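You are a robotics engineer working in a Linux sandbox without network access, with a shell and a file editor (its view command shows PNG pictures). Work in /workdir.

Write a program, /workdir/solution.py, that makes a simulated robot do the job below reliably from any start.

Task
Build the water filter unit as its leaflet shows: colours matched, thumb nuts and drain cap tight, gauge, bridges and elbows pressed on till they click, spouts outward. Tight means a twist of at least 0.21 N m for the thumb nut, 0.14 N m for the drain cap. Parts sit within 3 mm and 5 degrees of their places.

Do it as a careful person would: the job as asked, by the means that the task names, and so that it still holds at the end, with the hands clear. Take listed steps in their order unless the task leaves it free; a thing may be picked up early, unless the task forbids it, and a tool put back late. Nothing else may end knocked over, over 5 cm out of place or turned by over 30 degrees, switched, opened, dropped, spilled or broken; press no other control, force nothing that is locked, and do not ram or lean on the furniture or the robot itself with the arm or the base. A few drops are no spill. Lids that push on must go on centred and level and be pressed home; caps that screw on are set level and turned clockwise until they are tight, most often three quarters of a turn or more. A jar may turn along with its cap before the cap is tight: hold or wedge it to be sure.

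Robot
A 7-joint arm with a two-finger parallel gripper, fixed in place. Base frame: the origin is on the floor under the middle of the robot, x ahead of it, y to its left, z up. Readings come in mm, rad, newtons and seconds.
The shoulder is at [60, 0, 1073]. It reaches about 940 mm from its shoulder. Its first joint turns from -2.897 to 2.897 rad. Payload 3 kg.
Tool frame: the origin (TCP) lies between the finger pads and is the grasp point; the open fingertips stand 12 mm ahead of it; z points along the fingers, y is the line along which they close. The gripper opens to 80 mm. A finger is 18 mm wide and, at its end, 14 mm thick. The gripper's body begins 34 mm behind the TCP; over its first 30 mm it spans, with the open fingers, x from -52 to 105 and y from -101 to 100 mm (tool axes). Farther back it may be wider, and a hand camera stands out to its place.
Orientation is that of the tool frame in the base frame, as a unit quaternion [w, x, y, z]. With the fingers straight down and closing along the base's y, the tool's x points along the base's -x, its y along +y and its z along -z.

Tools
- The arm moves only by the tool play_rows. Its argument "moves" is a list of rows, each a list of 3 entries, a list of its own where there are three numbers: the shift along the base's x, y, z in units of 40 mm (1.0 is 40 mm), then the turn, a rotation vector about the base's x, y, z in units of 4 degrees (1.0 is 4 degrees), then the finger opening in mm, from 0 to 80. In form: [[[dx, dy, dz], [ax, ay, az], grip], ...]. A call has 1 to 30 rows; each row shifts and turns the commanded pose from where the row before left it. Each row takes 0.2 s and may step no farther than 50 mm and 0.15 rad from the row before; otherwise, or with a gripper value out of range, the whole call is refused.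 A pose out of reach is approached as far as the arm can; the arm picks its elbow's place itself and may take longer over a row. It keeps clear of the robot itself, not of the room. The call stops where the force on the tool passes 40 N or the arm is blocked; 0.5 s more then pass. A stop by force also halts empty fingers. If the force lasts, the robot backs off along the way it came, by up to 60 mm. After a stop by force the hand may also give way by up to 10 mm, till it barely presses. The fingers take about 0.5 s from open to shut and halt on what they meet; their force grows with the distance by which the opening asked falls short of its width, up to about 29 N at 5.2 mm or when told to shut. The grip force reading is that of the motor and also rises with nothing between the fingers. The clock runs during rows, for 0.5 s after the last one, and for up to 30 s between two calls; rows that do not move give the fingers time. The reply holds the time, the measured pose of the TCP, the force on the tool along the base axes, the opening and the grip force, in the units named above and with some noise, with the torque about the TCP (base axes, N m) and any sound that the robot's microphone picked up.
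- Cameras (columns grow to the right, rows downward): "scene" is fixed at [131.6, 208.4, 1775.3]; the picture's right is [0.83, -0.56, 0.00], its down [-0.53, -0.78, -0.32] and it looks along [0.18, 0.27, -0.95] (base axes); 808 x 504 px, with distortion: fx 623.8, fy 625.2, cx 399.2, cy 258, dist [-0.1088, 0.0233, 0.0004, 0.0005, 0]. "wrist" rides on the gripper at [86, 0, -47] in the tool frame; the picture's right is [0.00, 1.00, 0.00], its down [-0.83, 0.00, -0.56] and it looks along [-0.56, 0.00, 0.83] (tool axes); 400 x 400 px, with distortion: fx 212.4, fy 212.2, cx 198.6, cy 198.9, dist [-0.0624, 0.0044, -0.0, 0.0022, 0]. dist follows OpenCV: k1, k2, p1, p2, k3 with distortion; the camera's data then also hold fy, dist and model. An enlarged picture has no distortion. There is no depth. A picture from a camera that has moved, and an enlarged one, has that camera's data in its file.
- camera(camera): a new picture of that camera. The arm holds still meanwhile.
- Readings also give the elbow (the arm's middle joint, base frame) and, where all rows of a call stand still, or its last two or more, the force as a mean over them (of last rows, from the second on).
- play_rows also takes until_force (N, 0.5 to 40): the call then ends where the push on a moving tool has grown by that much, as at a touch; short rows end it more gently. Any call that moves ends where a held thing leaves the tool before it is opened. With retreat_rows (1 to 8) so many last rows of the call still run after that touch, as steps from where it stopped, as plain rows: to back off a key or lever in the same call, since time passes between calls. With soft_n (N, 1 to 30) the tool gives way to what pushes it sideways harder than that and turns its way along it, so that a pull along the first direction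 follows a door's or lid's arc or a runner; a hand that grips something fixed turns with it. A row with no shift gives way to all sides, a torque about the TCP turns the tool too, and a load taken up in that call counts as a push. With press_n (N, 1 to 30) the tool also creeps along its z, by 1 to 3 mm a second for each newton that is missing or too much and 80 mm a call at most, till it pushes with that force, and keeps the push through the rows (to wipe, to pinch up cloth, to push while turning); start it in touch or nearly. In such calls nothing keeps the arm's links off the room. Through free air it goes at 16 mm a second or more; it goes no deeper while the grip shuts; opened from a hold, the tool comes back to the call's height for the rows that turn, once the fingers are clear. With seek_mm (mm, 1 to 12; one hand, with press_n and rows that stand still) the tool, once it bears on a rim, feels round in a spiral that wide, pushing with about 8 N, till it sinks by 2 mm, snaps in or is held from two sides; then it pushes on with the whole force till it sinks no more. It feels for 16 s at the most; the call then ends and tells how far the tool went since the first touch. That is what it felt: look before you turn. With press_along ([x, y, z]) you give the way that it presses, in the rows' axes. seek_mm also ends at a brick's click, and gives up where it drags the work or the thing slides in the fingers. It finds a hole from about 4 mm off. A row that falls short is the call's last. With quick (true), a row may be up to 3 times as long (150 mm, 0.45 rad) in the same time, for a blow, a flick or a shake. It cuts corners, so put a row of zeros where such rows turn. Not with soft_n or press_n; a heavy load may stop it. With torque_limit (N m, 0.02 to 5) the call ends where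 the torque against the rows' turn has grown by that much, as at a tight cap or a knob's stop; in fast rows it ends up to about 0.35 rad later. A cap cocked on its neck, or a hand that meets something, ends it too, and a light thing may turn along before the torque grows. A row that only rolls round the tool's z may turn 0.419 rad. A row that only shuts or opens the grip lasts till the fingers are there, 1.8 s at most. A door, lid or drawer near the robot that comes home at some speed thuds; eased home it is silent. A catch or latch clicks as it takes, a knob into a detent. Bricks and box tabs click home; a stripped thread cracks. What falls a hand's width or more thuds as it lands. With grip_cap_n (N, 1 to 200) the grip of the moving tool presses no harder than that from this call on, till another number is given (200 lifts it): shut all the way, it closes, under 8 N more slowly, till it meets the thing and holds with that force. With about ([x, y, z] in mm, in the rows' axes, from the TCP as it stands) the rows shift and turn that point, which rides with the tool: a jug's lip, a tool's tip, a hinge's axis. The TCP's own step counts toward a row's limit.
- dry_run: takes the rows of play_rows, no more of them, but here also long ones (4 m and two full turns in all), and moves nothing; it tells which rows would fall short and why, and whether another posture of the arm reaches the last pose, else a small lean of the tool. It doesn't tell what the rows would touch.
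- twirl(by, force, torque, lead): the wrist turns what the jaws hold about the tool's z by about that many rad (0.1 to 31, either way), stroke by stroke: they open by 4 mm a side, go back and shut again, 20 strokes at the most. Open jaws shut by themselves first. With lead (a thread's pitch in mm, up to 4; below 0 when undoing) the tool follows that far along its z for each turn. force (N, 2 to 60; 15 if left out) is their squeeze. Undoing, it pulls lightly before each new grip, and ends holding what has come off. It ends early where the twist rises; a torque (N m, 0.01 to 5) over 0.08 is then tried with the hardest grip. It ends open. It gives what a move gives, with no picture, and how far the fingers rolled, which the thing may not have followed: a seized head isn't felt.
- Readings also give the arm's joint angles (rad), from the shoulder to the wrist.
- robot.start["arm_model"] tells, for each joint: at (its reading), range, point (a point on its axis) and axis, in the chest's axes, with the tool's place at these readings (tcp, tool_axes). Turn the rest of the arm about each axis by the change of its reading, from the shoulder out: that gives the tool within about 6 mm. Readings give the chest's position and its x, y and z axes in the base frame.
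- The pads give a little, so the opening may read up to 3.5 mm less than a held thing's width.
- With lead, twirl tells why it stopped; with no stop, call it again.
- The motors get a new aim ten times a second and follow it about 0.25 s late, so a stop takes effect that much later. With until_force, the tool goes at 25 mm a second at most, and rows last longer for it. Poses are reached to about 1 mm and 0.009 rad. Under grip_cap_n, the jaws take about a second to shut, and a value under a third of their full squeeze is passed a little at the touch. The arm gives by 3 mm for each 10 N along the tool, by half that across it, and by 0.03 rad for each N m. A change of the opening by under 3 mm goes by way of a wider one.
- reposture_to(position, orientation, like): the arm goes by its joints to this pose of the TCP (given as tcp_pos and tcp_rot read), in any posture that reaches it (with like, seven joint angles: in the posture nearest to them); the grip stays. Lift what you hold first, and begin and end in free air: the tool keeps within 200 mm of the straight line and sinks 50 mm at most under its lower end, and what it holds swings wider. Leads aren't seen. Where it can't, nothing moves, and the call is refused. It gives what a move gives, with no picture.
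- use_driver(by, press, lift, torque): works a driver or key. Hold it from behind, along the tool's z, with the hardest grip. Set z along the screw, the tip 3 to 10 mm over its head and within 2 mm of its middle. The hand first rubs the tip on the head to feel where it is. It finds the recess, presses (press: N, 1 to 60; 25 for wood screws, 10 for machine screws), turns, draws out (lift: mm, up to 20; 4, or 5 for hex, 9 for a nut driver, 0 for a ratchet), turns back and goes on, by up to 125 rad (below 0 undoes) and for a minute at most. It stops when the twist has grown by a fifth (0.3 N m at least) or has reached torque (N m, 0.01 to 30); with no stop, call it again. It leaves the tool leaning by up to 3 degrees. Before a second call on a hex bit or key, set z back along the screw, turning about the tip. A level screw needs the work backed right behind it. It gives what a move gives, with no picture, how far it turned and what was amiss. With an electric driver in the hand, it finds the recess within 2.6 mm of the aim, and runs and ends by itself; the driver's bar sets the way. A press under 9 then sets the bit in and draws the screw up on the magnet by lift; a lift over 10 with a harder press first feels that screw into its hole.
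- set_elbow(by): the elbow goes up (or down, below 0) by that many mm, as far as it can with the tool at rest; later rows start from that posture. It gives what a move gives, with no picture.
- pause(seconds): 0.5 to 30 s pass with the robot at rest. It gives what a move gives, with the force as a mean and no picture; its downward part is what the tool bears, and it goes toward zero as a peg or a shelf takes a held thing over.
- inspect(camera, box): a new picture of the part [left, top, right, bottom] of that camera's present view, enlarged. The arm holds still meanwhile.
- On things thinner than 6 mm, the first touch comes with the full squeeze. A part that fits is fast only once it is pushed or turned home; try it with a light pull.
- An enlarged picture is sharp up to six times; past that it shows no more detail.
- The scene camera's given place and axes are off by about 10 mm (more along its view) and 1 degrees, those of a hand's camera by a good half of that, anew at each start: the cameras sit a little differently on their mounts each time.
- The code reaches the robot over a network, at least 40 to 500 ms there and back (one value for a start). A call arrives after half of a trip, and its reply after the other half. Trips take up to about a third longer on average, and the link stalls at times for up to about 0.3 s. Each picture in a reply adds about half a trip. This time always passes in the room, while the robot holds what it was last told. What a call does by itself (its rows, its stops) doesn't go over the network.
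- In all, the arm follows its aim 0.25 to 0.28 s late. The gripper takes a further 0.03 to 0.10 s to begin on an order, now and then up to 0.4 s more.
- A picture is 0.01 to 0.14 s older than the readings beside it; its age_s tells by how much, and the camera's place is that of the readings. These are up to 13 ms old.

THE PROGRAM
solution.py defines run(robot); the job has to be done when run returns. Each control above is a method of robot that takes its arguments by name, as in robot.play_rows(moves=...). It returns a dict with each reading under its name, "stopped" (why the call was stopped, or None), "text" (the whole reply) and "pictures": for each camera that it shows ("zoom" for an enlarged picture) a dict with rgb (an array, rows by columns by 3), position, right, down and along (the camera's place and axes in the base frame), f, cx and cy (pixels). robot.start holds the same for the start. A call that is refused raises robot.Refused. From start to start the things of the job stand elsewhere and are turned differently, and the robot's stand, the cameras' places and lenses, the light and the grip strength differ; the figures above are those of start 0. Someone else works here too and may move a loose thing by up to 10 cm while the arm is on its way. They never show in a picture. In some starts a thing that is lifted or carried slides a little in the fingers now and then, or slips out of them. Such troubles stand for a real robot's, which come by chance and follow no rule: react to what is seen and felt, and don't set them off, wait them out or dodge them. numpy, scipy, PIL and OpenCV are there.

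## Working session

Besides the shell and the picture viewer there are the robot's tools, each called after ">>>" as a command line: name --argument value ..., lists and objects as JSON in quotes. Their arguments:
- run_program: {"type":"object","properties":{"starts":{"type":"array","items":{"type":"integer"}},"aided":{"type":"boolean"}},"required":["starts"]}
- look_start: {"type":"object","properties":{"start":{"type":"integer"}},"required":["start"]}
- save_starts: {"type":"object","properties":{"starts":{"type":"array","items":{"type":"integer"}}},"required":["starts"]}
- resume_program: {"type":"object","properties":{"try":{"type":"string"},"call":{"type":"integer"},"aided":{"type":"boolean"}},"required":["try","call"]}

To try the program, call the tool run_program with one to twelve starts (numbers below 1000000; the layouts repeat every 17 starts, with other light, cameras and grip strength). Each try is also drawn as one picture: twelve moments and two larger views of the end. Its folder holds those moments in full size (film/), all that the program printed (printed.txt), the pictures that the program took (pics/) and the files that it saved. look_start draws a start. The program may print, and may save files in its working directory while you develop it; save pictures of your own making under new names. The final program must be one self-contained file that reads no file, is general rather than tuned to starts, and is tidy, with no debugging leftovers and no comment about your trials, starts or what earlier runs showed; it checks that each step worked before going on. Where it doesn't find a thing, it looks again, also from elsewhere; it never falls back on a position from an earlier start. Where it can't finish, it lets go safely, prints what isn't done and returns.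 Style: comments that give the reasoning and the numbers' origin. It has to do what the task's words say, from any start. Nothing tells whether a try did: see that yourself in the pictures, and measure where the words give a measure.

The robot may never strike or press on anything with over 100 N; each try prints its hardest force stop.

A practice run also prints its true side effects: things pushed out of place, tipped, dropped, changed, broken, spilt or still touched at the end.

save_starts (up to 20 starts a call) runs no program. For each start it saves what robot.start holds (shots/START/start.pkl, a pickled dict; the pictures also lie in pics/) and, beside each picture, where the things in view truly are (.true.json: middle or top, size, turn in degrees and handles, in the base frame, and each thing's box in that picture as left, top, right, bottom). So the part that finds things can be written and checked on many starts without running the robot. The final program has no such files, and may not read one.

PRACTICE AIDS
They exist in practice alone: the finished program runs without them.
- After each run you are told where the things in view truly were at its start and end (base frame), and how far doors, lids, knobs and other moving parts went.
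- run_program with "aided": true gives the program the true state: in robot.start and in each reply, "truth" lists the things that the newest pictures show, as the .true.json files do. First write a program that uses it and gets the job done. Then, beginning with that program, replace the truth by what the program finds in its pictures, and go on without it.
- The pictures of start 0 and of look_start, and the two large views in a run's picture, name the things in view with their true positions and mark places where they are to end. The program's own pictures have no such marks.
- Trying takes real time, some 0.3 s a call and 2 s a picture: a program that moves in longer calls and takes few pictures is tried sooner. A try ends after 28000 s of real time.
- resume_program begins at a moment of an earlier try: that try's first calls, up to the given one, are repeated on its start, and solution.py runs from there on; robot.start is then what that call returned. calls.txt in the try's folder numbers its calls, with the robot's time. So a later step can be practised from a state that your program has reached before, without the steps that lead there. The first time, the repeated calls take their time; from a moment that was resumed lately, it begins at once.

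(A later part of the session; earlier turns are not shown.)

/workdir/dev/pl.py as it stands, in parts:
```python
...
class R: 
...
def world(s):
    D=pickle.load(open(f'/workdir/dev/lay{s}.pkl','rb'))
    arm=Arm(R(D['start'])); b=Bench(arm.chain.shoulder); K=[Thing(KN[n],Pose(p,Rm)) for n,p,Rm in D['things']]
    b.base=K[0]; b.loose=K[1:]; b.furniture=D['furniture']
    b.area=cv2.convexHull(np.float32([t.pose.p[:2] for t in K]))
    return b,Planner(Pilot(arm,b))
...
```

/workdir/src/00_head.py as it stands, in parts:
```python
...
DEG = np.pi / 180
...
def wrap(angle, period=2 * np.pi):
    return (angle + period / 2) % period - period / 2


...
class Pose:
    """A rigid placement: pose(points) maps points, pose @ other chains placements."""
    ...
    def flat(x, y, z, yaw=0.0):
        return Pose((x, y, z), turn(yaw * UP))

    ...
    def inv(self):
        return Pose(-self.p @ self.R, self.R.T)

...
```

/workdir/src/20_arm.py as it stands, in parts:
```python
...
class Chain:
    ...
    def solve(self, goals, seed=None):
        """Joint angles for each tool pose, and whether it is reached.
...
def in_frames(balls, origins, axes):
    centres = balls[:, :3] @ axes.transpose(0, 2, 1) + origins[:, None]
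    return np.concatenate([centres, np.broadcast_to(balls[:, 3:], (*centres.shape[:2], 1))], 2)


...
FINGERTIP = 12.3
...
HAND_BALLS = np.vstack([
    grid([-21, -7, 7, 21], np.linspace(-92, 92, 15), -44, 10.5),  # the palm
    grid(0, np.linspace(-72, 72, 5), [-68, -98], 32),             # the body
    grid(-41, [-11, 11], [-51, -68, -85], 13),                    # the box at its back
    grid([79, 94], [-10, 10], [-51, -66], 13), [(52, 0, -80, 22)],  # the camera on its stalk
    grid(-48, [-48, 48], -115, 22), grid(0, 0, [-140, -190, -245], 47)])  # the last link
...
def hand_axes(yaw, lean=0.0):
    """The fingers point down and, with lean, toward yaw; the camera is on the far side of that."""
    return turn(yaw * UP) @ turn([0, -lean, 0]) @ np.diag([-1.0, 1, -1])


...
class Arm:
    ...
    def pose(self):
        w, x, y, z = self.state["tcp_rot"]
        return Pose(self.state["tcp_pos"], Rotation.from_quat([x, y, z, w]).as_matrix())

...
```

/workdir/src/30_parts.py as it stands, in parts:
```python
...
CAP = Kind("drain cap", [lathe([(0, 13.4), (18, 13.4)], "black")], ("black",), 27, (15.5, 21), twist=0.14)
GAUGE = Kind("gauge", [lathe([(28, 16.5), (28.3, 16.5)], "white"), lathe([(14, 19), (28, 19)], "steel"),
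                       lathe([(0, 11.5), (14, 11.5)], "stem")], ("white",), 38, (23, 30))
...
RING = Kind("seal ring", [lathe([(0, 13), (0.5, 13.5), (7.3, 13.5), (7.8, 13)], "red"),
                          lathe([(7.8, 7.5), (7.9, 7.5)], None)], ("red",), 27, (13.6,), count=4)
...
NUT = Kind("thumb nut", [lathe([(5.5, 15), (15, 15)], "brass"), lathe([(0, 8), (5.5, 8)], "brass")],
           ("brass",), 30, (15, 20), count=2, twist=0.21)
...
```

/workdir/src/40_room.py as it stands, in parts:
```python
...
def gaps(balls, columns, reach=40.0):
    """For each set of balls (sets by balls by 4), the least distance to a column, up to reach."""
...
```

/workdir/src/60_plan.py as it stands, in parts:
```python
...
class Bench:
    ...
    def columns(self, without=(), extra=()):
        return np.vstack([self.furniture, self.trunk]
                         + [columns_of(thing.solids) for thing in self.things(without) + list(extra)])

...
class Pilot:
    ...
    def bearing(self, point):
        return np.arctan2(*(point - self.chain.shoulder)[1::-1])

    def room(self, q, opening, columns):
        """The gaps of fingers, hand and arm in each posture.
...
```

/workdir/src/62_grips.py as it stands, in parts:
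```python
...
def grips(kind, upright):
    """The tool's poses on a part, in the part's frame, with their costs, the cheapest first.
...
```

View /workdir/dev/t.png

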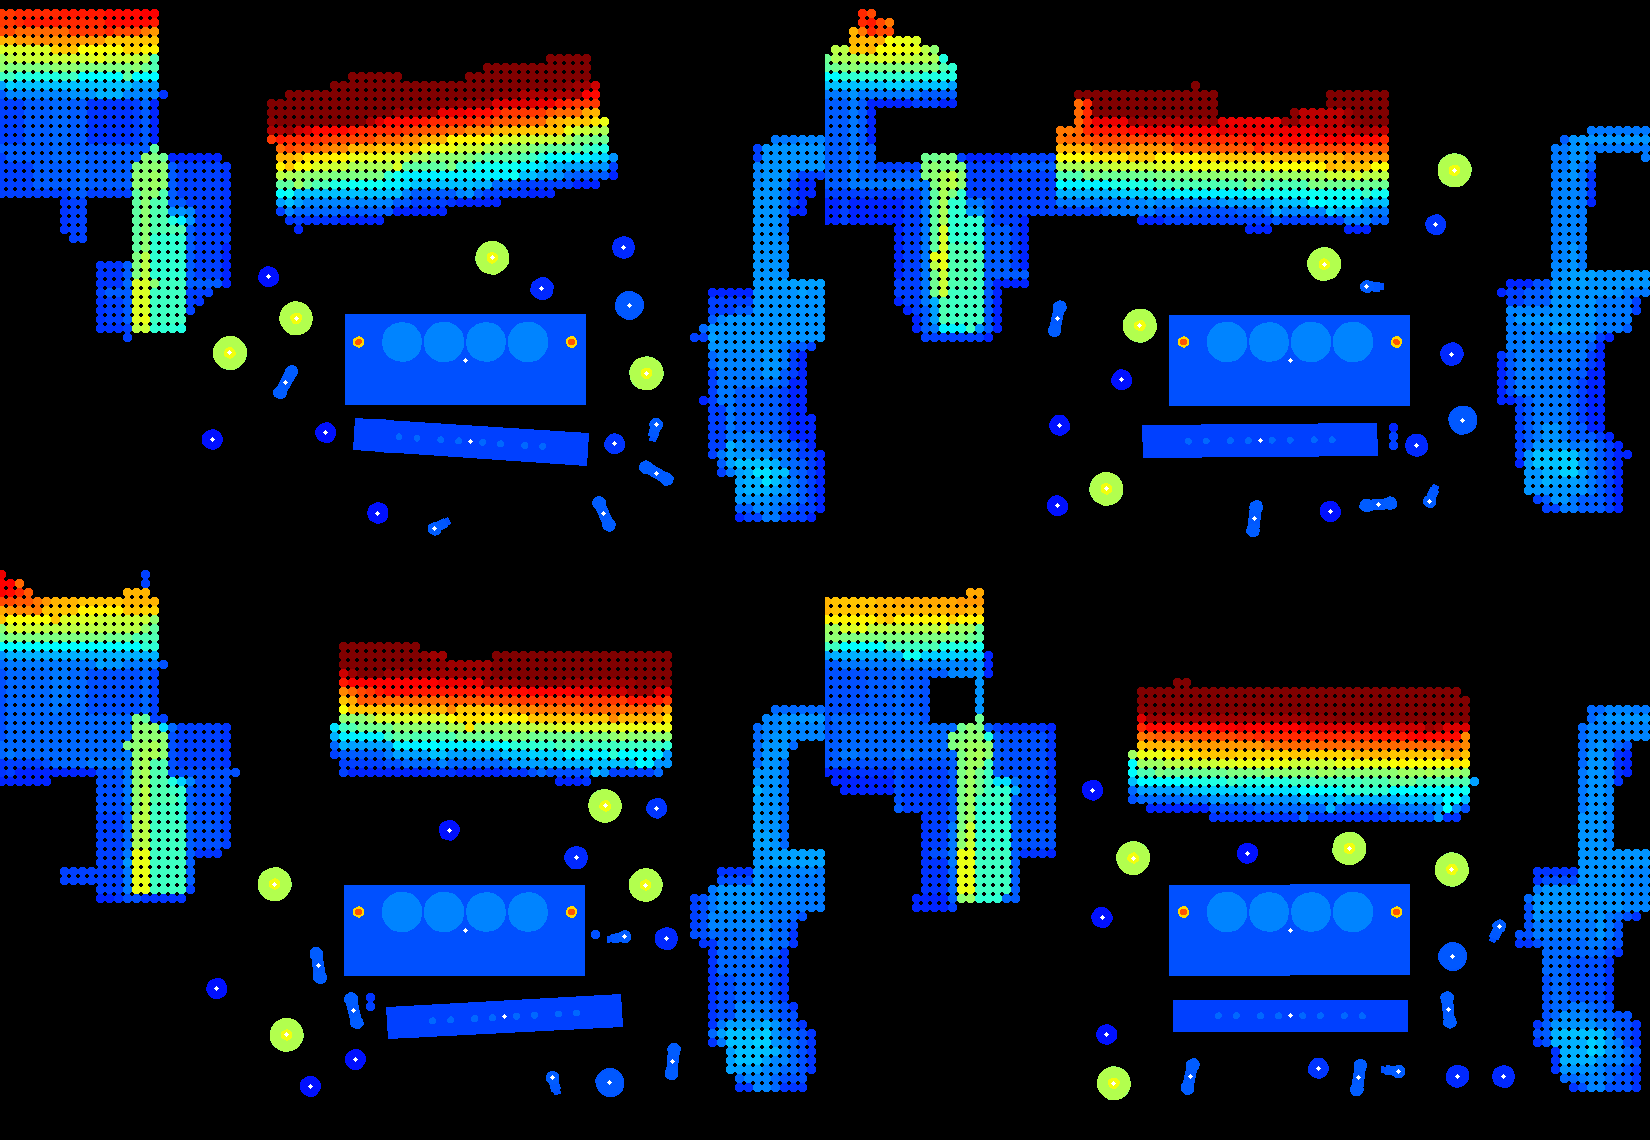

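```bash
cd /workdir && cat > /tmp/d.py <<'EOF'
__name__='x'
exec(open('/workdir/dev/pl.py').read())
def why(s,kind,near,top):
    b,P=world(s); Bi=b.base.pose.inv(); ch=P.pilot.chain
    th=min([t for t in b.loose if t.kind is kind],key=lambda t:np.linalg.norm(Bi(t.pose.p)[:2]-near)); C=b.columns(b.loose)
    print(s,kind.name,near)
    res=[]
    for lean in range(-50,31,5):
      for short in (0,7):
       for h in (kind.grips[0],top+5):
        L=lean*DEG; h=max(h,FINGERTIP*np.cos(L)+9*np.sin(abs(L))+1.3)
        T=[Pose(th.pose.p)@Pose.flat(0,0,0,y)@Pose((-short*np.sign(lean),0,h),hand_axes(0,L)) for y in np.arange(0,360,5)*DEG]
        hb=in_frames(HAND_BALLS,np.array([t.p for t in T]),np.array([t.R for t in T]))
        g=gaps(hb,C); T=[t for t,x in zip(T,g) if x>0]
        if not T: continue
        q0,ok0=ch.solve(T)
        if not ok0.any(): continue
        T=[t for t,o in zip(T,ok0) if o]; q0=q0[ok0]
        for sw in (0,-.6,.6):
            q,ok=ch.solve(T,q0+[-sw*.3,0,sw,0,0,0,0]) if sw else (q0,ok0[ok0])
            if ok.any():
                r=P.pilot.room(q[ok],kind.width+RELEASE,C)
                for a,qq,t in zip(r,q[ok],[t for t,o in zip(T,ok) if o]): res.append(((a-[0,0,6]).min(),lean,short,round(h),sw,a.round(),round(wrap(np.arctan2(*t.R[1::-1,2])-P.pilot.bearing(t.p))/DEG),qq[3].round(2)))
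    res.sort(key=lambda r:-r[0])
    for r in res[:2]+[x for x in res if x[4]==0][:1]+[x for x in res if x[4]==0 and x[2]==0][:1]: print('    ',*r[1:])
EOF
cat /tmp/d.py - > /tmp/d1.py <<'EOF'
why(9,NUT,(102,95),15); why(9,NUT,(211,150),15); why(2,GAUGE,(227,235),28)
EOF
cat /tmp/d.py - > /tmp/d2.py <<'EOF'
why(8,CAP,(255,164),18); why(10,CAP,(194,180),18); why(16,RING,(-263,186),8)
EOF
export OMP_NUM_THREADS=1; python3 /tmp/d1.py > /tmp/a.txt & python3 /tmp/d2.py; wait; cat /tmp/a.txt
```

```text
8 drain cap (255, 164)
     -35 7 23 0.6 [ 28.   4. -20.] 7 0.73
     -35 7 17 0.6 [ 28.   2. -21.] 7 0.7
     -35 7 17 0 [ 28.   2. -45.] 7 0.75
     -35 0 23 0 [ 20.   0. -49.] 2 0.65
10 drain cap (194, 180)
     -50 7 23 0 [40. 11. 16.] 70 0.6
     -45 7 23 0 [40. 14. 14.] 70 0.63
     -50 7 23 0 [40. 11. 16.] 70 0.6
     -50 0 23 0 [38. 11. 11.] 70 0.55
16 seal ring (-263, 186)
     -30 7 16 0 [ 9.  6. 19.] -6 1.2
     -30 7 16 0 [ 9.  6. 19.] -6 1.2
     -30 7 16 0 [ 9.  6. 19.] -6 1.2
     15 0 16 0 [15.  5. 35.] -36 0.64
9 thumb nut (102, 95)
     0 0 20 -0.6 [14. 15. 16.] -28 0.98
     0 7 20 -0.6 [14. 15. 16.] -28 0.98
     5 7 20 0 [ 9.  7. 12.] 2 1.21
     -15 0 20 0 [ 2.  5. 27.] -108 0.77
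9 thumb nut (211, 150)
     30 7 20 0.6 [40.  4. -6.] 13 0.88
     30 7 16 0.6 [40.  1. -6.] 13 0.87
     -50 0 20 0 [ 40.   0. -16.] 48 0.6
     -50 0 20 0 [ 40.   0. -16.] 48 0.6
2 gauge (227, 235)
```

```bash
cd /workdir && wc -l src/* dev/*.py && cat dev/build.sh && cat dev/wrap.py
```

```text
    72 src/00_head.py
   289 src/10_vision.py
   194 src/20_arm.py
    84 src/30_parts.py
    22 src/32_steps.py
    43 src/40_room.py
   115 src/50_sight.py
   110 src/51_find.py
    61 src/52_relief.py
    91 src/60_plan.py
   177 src/62_grips.py
   109 src/70_job.py
    18 dev/armview.py
    12 dev/bias.py
    12 dev/c2.py
    14 dev/cal0.py
    25 dev/cal1.py
    14 dev/cs.py
     9 dev/ev.py
    48 dev/exp2.py
    33 dev/exp_common.py
    15 dev/fa.py
    16 dev/fb.py
    25 dev/fd.py
    10 dev/ff.py
    20 dev/fing.py
    15 dev/geo1.py
    20 dev/geo2.py
    21 dev/hp.py
    25 dev/ih.py
     7 dev/ik.py
    22 dev/lay.py
    88 dev/lib.py
    12 dev/lt.py
    19 dev/mont.py
    24 dev/pl.py
    16 dev/pm.py
    17 dev/pv.py
    12 dev/rect.py
    24 dev/st.py
     6 dev/sv.py
    11 dev/tile.py
    26 dev/tri.py
    42 dev/tri2.py
    37 dev/wrap.py
  2082 total
#!/bin/bash
# build.sh [dev files...]: concatenates src/*.py (and the given dev files) into solution.py
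cd /workdir; python3 - "$@" <<'PY'
import glob,sys
open('solution.py','w').write('\n\n\n'.join(open(f).read().strip('\n') for f in sorted(glob.glob('src/*.py'))+sys.argv[1:])+'\n')
PY
python3 -m py_compile solution.py && wc -l solution.py


# ======== development wrapper (never part of the final file)
import pickle as _pickle, traceback as _tb, time as _time, sys as _sys
np.set_printoptions(precision=2, suppress=True, linewidth=170)
DEV = {'calls': []}
class _Spy:
    def __init__(s, robot):
        s._r = robot; s.start = robot.start; s.Refused = robot.Refused
        s._log('start', {}, robot.start)
    def _log(s, name, kw, r):
        r = dict(r)
        if r.get('pictures'):
            r['pictures'] = {k: {**p, 'rgb': cv2.imencode('.png', np.ascontiguousarray(p['rgb']))[1]} for k, p in r['pictures'].items()}
        f = _sys._getframe(2); where = []
        while f and len(where) < 7:
            where.append(f.f_code.co_name); f = f.f_back
        DEV['calls'].append((name, kw, r, where))
    def __getattr__(s, name):
        def f(**kw):
            try: r = getattr(s._r, name)(**kw)
            except s.Refused as e:
                print('   REFUSED', name, str(e)[:200]); DEV['calls'].append((name, kw, {'refused': str(e)}, [])); raise
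            s._log(name, kw, r)
            t = r['text']
            notes = [l for l in t.split('\n') if re.search('heard|leant|as far as|blocked|left the|slid', l) and 'as far along' not in l]
            if r.get('stopped') and not re.search('as much as was asked|amount asked', r['stopped']): notes.append(r['stopped'])
            if notes: print('   [%d %s]' % (len(DEV['calls']) - 1, name), *[n[:130] for n in notes])
            return r
        return f
_run = run
def run(robot):
    t0 = _time.process_time()
    try: _run(_Spy(robot))
    except Exception: print(_tb.format_exc()[-1500:])
    finally:
        _pickle.dump(DEV, open('log.pkl', 'wb')); print('cpu %.0f s, calls %d, pictures %d' % (_time.process_time() - t0, len(DEV['calls']), sum(bool(c[2].get('pictures')) for c in DEV['calls'])))
```

```bash
cd /workdir && cat src/00_head.py src/10_vision.py
```

```text
"""Builds the water filter unit in the leaflet's order."""
import itertools
import re
from dataclasses import dataclass
from functools import cached_property

import cv2
import numpy as np
from scipy.ndimage import gaussian_filter1d, uniform_filter
from scipy.optimize import least_squares
from scipy.spatial import ConvexHull
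from scipy.spatial.transform import Rotation

# Lengths are in mm, angles in rad and forces in N, unless a name says otherwise.
UP = np.array([0.0, 0.0, 1.0])
DEG = np.pi / 180


# ---------------------------------------------------------------- poses

def unit(v):
    return np.asarray(v, float) / np.linalg.norm(v)


def wrap(angle, period=2 * np.pi):
    return (angle + period / 2) % period - period / 2


def turn(rotvec):
    return Rotation.from_rotvec(rotvec).as_matrix()


def rotvec(matrix):
    return Rotation.from_matrix(matrix).as_rotvec()


class Pose:
    """A rigid placement: pose(points) maps points, pose @ other chains placements."""

    def __init__(self, p=(0, 0, 0), R=None):
        self.p = np.array(p, float)
        self.R = np.eye(3) if R is None else np.array(R, float)

    @staticmethod
    def flat(x, y, z, yaw=0.0):
        return Pose((x, y, z), turn(yaw * UP))

    def __call__(self, points):
        return np.asarray(points, float) @ self.R.T + self.p

    def __matmul__(self, other):
        return Pose(self(other.p), self.R @ other.R)

    def inv(self):
        return Pose(-self.p @ self.R, self.R.T)

    def shifted(self, by):
        return Pose(self.p + by, self.R)

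    def nudged(self, six):
        """Shifted and turned along and about its own axes."""
        return self @ Pose(six[:3], turn(six[3:6]))

    @property
    def yaw(self):
        return np.arctan2(self.R[1, 0], self.R[0, 0])

    @property
    def tilt(self):
        return np.arccos(np.clip(self.R[2, 2], -1, 1))


# ---------------------------------------------------------------- pictures

class View:
    """A picture and the camera that took it; fix corrects the camera's given place."""

    def __init__(self, picture, fix=None):
        self.rgb = np.ascontiguousarray(picture["rgb"])
        axes = np.array([picture[k] for k in ("right", "down", "along")], float).T
        u, _, vt = np.linalg.svd(axes)
        self.given = Pose(picture["position"], u @ vt)
        self.pose = self.given if fix is None else self.given.nudged(fix)
        self.f = np.array([picture["f"], picture.get("fy", picture["f"])], float)
        # The camera's data count from the first pixel's corner, arrays from its middle.
        self.c = np.array([picture["cx"], picture["cy"]]) - 0.5
        self.dist = np.array(picture.get("dist", np.zeros(5)), float)
        self.size = np.array(self.rgb.shape[1::-1])
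        self.smooth = cv2.GaussianBlur(self.rgb.astype(np.float32), (0, 0), 0.8)
        self.gain = np.ones(3, np.float32)
        self.hiders, self.tool, self.maps = [], None, {}

    def balance(self, gain=None):
        """Sets the colour balance, if none is given from the pale grey of bench and paper."""
        pixels = self.smooth[::4, ::4].reshape(-1, 3)
        value = pixels.max(1)
        pale = pixels[(np.ptp(pixels, axis=1) < 0.25 * value) & (value > 0.75 * np.median(value))]
        pale = np.median(pale if len(pale) > 50 else pixels, axis=0) + 1
        self.gain = pale.mean() / pale if gain is None else gain
        self.grey, self.maps = pale.mean(), {}

    def paint(self, colour):
        """How much each pixel looks like this paint."""
        if colour not in self.maps:
            # The light is uneven, so black and white are told from what lies within 10 degrees.
            small = cv2.medianBlur(self.rgb.max(2)[::4, ::4], 2 * int(min(self.f[0] / 24, 50)) + 1)
            around = cv2.resize(small, self.rgb.shape[1::-1]).astype(np.float32) + 1
            self.maps[colour] = likeness(self.smooth * self.gain, colour, around)
        return self.maps[colour]

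    def distort(self, xy):
        k1, k2, p1, p2, k3 = self.dist
        x, y = xy[..., 0], xy[..., 1]
        # The lens polynomial holds only inside the picture, so it is frozen beyond.
        r2 = np.minimum(x * x + y * y, 2.5)
        k = 1 + r2 * (k1 + r2 * (k2 + r2 * k3))
        return np.stack([x * k + 2 * p1 * x * y + p2 * (r2 + 2 * x * x),
                         y * k + p1 * (r2 + 2 * y * y) + 2 * p2 * x * y], -1)

    def project(self, points, pose=None):
        pose = pose or self.pose
        q = (np.asarray(points, float) - pose.p) @ pose.R
        xy = q[..., :2] / np.maximum(q[..., 2:], 1.0)
        return (self.distort(xy) if self.dist.any() else xy) * self.f + self.c

    def rays(self, uv):
        want = (np.asarray(uv, float) - self.c) / self.f
        xy = want.copy()
        for _ in range(8 if self.dist.any() else 0):
            xy += want - self.distort(xy)
        return np.concatenate([xy, np.ones_like(xy[..., :1])], -1) @ self.pose.R.T

    def on_level(self, uv, z):
        """Where the rays of these pixels meet the level z."""
        d = self.rays(uv)
        return self.pose.p + d * (z - self.pose.p[2]) / np.minimum(d[..., 2:], -1e-3)

    def inside(self, uv, margin=0):
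        return np.all((uv >= margin) & (uv <= self.size - 1 - margin), axis=-1)

    def px_per_mm(self, point):
        return self.f[0] / max((point - self.pose.p) @ self.pose.R[:, 2], 20.0)

    def near(self, points, solids, margin):
        """Those of the solids that show within about margin mm of the points."""
        uv, margin = self.project(points), margin * self.px_per_mm(points.mean(0))
        low, high = uv.min(0) - margin, uv.max(0) + margin
        return [solid for solid in solids for uv in [self.project(solid.points)]
                if np.all((uv.max(0) > low) & (uv.min(0) < high))]

    def cover(self, solids):
        """The mask of the pixels that these solids fill."""
        mask = np.zeros(self.rgb.shape[:2], np.uint8)
        for solid in solids:
            self.fill(mask, solid, 1)
        return mask

    def fill(self, mask, solid, value):
        corners = cv2.convexHull(self.project(solid.points).clip(-3e3, 3e3).astype(np.float32))
        cv2.fillConvexPoly(mask, np.round(corners * 16).astype(np.int32), value, shift=4)

    def sample(self, uv):
        """White-balanced colours at the pixels uv (rows by columns by 2)."""
        uv = np.asarray(uv, np.float32)
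        return self.gain * cv2.remap(self.smooth, uv[..., 0], uv[..., 1], cv2.INTER_LINEAR,
                                     borderMode=cv2.BORDER_REPLICATE)


def ramp(x, zero, one):
    return np.clip((x - zero) / (one - zero), 0, 1)


# Middle and half width of each paint's hue (degrees), and the least saturation.
HUES = {"red": (4, 14, 0.33), "orange": (26, 13, 0.45), "brass": (40, 14, 0.45),
        "yellow": (46, 13, 0.45), "green": (100, 30, 0.35), "teal": (180, 22, 0.4),
        "blue": (220, 20, 0.45)}
PAINTS = {"black", "white", *HUES}


def likeness(rgb, colour, around=128.0):
    """From 0 to 1, how much pixels look like a paint, given the brightness around them."""
    hsv = cv2.cvtColor(np.asarray(rgb, np.float32) / 255, cv2.COLOR_RGB2HSV)
    hue, sat, value = hsv[..., 0], hsv[..., 1], hsv[..., 2] * 255
    if colour == "black":
        return ramp(value / around, 0.66, 0.48) * ramp(sat, 0.5, 0.35)
    if colour == "white":
        return ramp(value / around, 1.06, 1.2) * ramp(sat, 0.25, 0.15)
    middle, half, least = HUES[colour]
    return (ramp(np.abs(wrap(hue - middle, 360)), half + 4, half - 2)
            * ramp(sat, least - 0.12, least + 0.08) * ramp(value, 12, 28))


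# ---------------------------------------------------------------- shapes

class Solid:
    """A convex piece of a thing, given by its corners. Colour None only hides others."""

    def __init__(self, points, colour):
        self.points = np.asarray(points, float)
        self.colour = colour
        self.faces = np.unique(ConvexHull(self.points).equations.round(6), axis=0)

    def placed(self, pose, hide=False):
        other = object.__new__(Solid)
        other.points, other.colour = pose(self.points), None if hide else self.colour
        normals = self.faces[:, :3] @ pose.R.T
        other.faces = np.column_stack([normals, self.faces[:, 3] - normals @ pose.p])
        return other

    def depth(self, eye, rays):
        """How far each ray runs till it enters this solid; inf where it misses."""
        slope = rays @ self.faces[:, :3].T
        with np.errstate(divide="ignore", invalid="ignore"):
            t = -(self.faces[:, :3] @ eye + self.faces[:, 3]) / slope
        enter = np.where(slope < 0, t, 0).max(axis=1)
        leave = np.where(slope > 0, t, np.inf).min(axis=1)
        return np.where(enter < leave, enter, np.inf)


def lathe(profile, colour, at=(0, 0, 0), along_x=False):
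    """A turned solid from (height, radius) pairs, upright or lying along x."""
    a = np.arange(40) * 2 * np.pi / 40
    points = np.vstack([np.column_stack([r * np.cos(a), r * np.sin(a), np.full(40, h)])
                        for h, r in profile])
    return Solid((points[:, [2, 0, 1]] if along_x else points) + at, colour)


def block(xs, ys, zs, colour):
    return Solid(list(itertools.product(xs, ys, zs)), colour)


def placed(solids, pose, hide=False):
    return [s.placed(pose, hide) for s in solids]


def front_solid(view, solids, uv):
    """The index of the solid seen at each pixel; len(solids) where there is none."""
    rays = view.rays(uv)
    depths = [s.depth(view.pose.p, rays) for s in solids] + [np.full(len(uv), 1e9)]
    return np.argmin(depths, axis=0)


def outline(view, solids, paints, spacing=5.0):
    """Visible points on the borders of the painted areas.

    Gives the points in space, the normals in the picture (out of the paint) and the paints.
    """
    points, normals, owner = [], [], []
    for i, solid in enumerate(solids):
        if solid.colour is None:
            continue
        uv = view.project(solid.points)
        ring = cv2.convexHull(uv.astype(np.float32), returnPoints=False).ravel()
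        ring = np.append(ring, ring[0])
        sides = np.diff(uv[ring], axis=0)
        lengths = np.linalg.norm(sides, axis=1) + 1e-9
        run = np.append(0, np.cumsum(lengths))
        at = np.linspace(0, run[-1], int(np.clip(run[-1] / spacing, 24, 220)), endpoint=False)
        at += at[1] / 2
        k = np.searchsorted(run, at) - 1
        share = ((at - run[k]) / lengths[k])[:, None]
        points.append(solid.points[ring[k]] * (1 - share) + solid.points[ring[k + 1]] * share)
        normal = sides[k][:, ::-1] * [1, -1] / lengths[k][:, None]
        normals.append(normal * np.sign(np.sum(normal * (uv[ring[k]] - uv.mean(0)), 1))[:, None])
        owner.append(np.full(len(k), i))
    points, normals, owner = np.vstack(points), np.vstack(normals), np.concatenate(owner)
    uv = view.project(points)
    colours = np.array([s.colour or "hidden" for s in solids] + ["beyond"])
    inner, outer = (front_solid(view, solids, uv + px * normals) for px in (-0.7, 1.5))
    within, without = colours[inner], colours[outer]
    # Where two paints meet, the one named first tells the edge.
    ranks = np.array([(*paints, colour).index(colour) for colour in colours])
    painted = ranks[inner] <= ranks[outer]
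    keep = ((inner == owner) & (within != without) & (without != "hidden")
            & (np.minimum(ranks[inner], ranks[outer]) < len(paints)) & view.inside(uv, 4))
    normals = np.where(painted[:, None], normals, -normals)
    return points[keep], normals[keep], np.where(painted, within, without)[keep]


def find_edges(view, uv, normals, paints, reach):
    """Searches along each normal for the paint's end: the offsets (px) and which were found."""
    side = 3
    steps = np.arange(-reach - side, reach + side + 1)
    where = uv[:, None] + normals[:, None] * steps[:, None]
    rgb = view.sample(where)
    k = np.arange(side, len(steps) - side)
    total = np.cumsum(np.pad(rgb, ((0, 0), (1, 0), (0, 0))), axis=1) / side
    inner, outer = total[:, k] - total[:, k - side], total[:, k + side + 1] - total[:, k + 1]
    # Grey parts have no colour to go by, only a step in it.
    step = np.linalg.norm(inner - outer, axis=2) / (np.linalg.norm(inner + outer, axis=2) + 30)
    drop = step / (step + 0.06)
    for paint in set(paints) & PAINTS:
        a, b = inner[paints == paint], outer[paints == paint]
        if paint in HUES:
            drop[paints == paint] = likeness(a, paint) - likeness(b, paint)
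        else:
            drop[paints == paint] *= ((a.max(2) > b.max(2)) == (paint == "white")) * (np.ptp(a, axis=2) < 50)
    drop *= view.inside(where[:, k], 2)
    best = np.argmax(drop * (1 - 0.4 * np.abs(steps[k]) / (reach + 1)), axis=1)
    rows = np.arange(len(uv))
    # The steepest change of colour nearby is the edge itself, whatever the thresholds.
    slope = np.linalg.norm(gaussian_filter1d(rgb, 0.8, axis=1, order=1), axis=2)
    near = k[best][:, None] + np.arange(-2, 3)
    peak = near[rows, np.argmax(slope[rows[:, None], near], axis=1)]
    a, b, c = slope[rows, peak - 1], slope[rows, peak], slope[rows, peak + 1]
    fine = np.clip(0.5 * (c - a) / np.maximum(2 * b - a - c, 1e-6), -0.7, 0.7)
    return steps[peak] + fine, drop[rows, best] > 0.4


def fit(views, solids, paints, pose_of, start, prior, reaches=(5, 2.5, 1.2, 0.8), hiders=(),
        camera_of=None):
    """Moves a thing until its outline lies on the pictures' edges.

    pose_of(x) places the thing, prior holds the spread of each number in x about start,
    and reaches are the search widths in mm. With camera_of(view, x) the cameras move too.
    Gives x and the share of the outline that lies on an edge.
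    """
    start = np.array(start, float)
    x, share = start.copy(), 0.0
    corners = np.vstack([s.points for s in placed(solids, pose_of(x))])
    screens = [view.near(corners, list(hiders) + view.hiders, 20) for view in views]
    for reach in reaches:
        pose, marks, total = pose_of(x), [], 0
        scene = placed(solids, pose)
        for view, screen in zip(views, screens):
            if camera_of:
                view.pose = camera_of(view, x)
            points, normals, colours = outline(view, scene + screen, paints)
            if len(points) < 6:
                continue
            scale = view.px_per_mm(points.mean(0))
            uv = view.project(points)
            offsets, found = find_edges(view, uv, normals, colours, int(max(reach * scale, 3)))
            total += len(points)
            marks.append((view, pose.inv()(points[found]), normals[found],
                          (uv + normals * offsets[:, None])[found], max(1.0, 0.25 * scale)))
        if sum(len(m[1]) for m in marks) < 10:
            return x, 0.0

        def misses(x):
            """Distances from outline to edge, in units of a pixel or 0.25 mm, the larger."""
            pose = pose_of(x)
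            return np.concatenate([
                np.sum((view.project(pose(points), camera_of and camera_of(view, x)) - edge)
                       * normals, axis=1) / grain for view, points, normals, edge, grain in marks])

        for width in (4 * reach + 1, 2 * reach + 1, reach + 0.5):
            miss = misses(x)
            slopes = np.column_stack([(misses(x + d) - miss) / d.sum()
                                      for d in np.diag(np.minimum(prior, 1) * 1e-3)])
            # Cauchy weights drop stray edges; neighbouring points are far from independent.
            weight = 0.3 / (1 + (miss / width) ** 2) ** 2
            normal = slopes.T * weight @ slopes + np.diag(1 / np.square(prior))
            x = x - np.linalg.solve(normal, slopes.T @ (weight * miss) + (x - start) / np.square(prior))
        share = np.sum(np.abs(misses(x)) < 2) / total
    if camera_of:
        for view in views:
            view.pose = camera_of(view, x)
    return x, share
```

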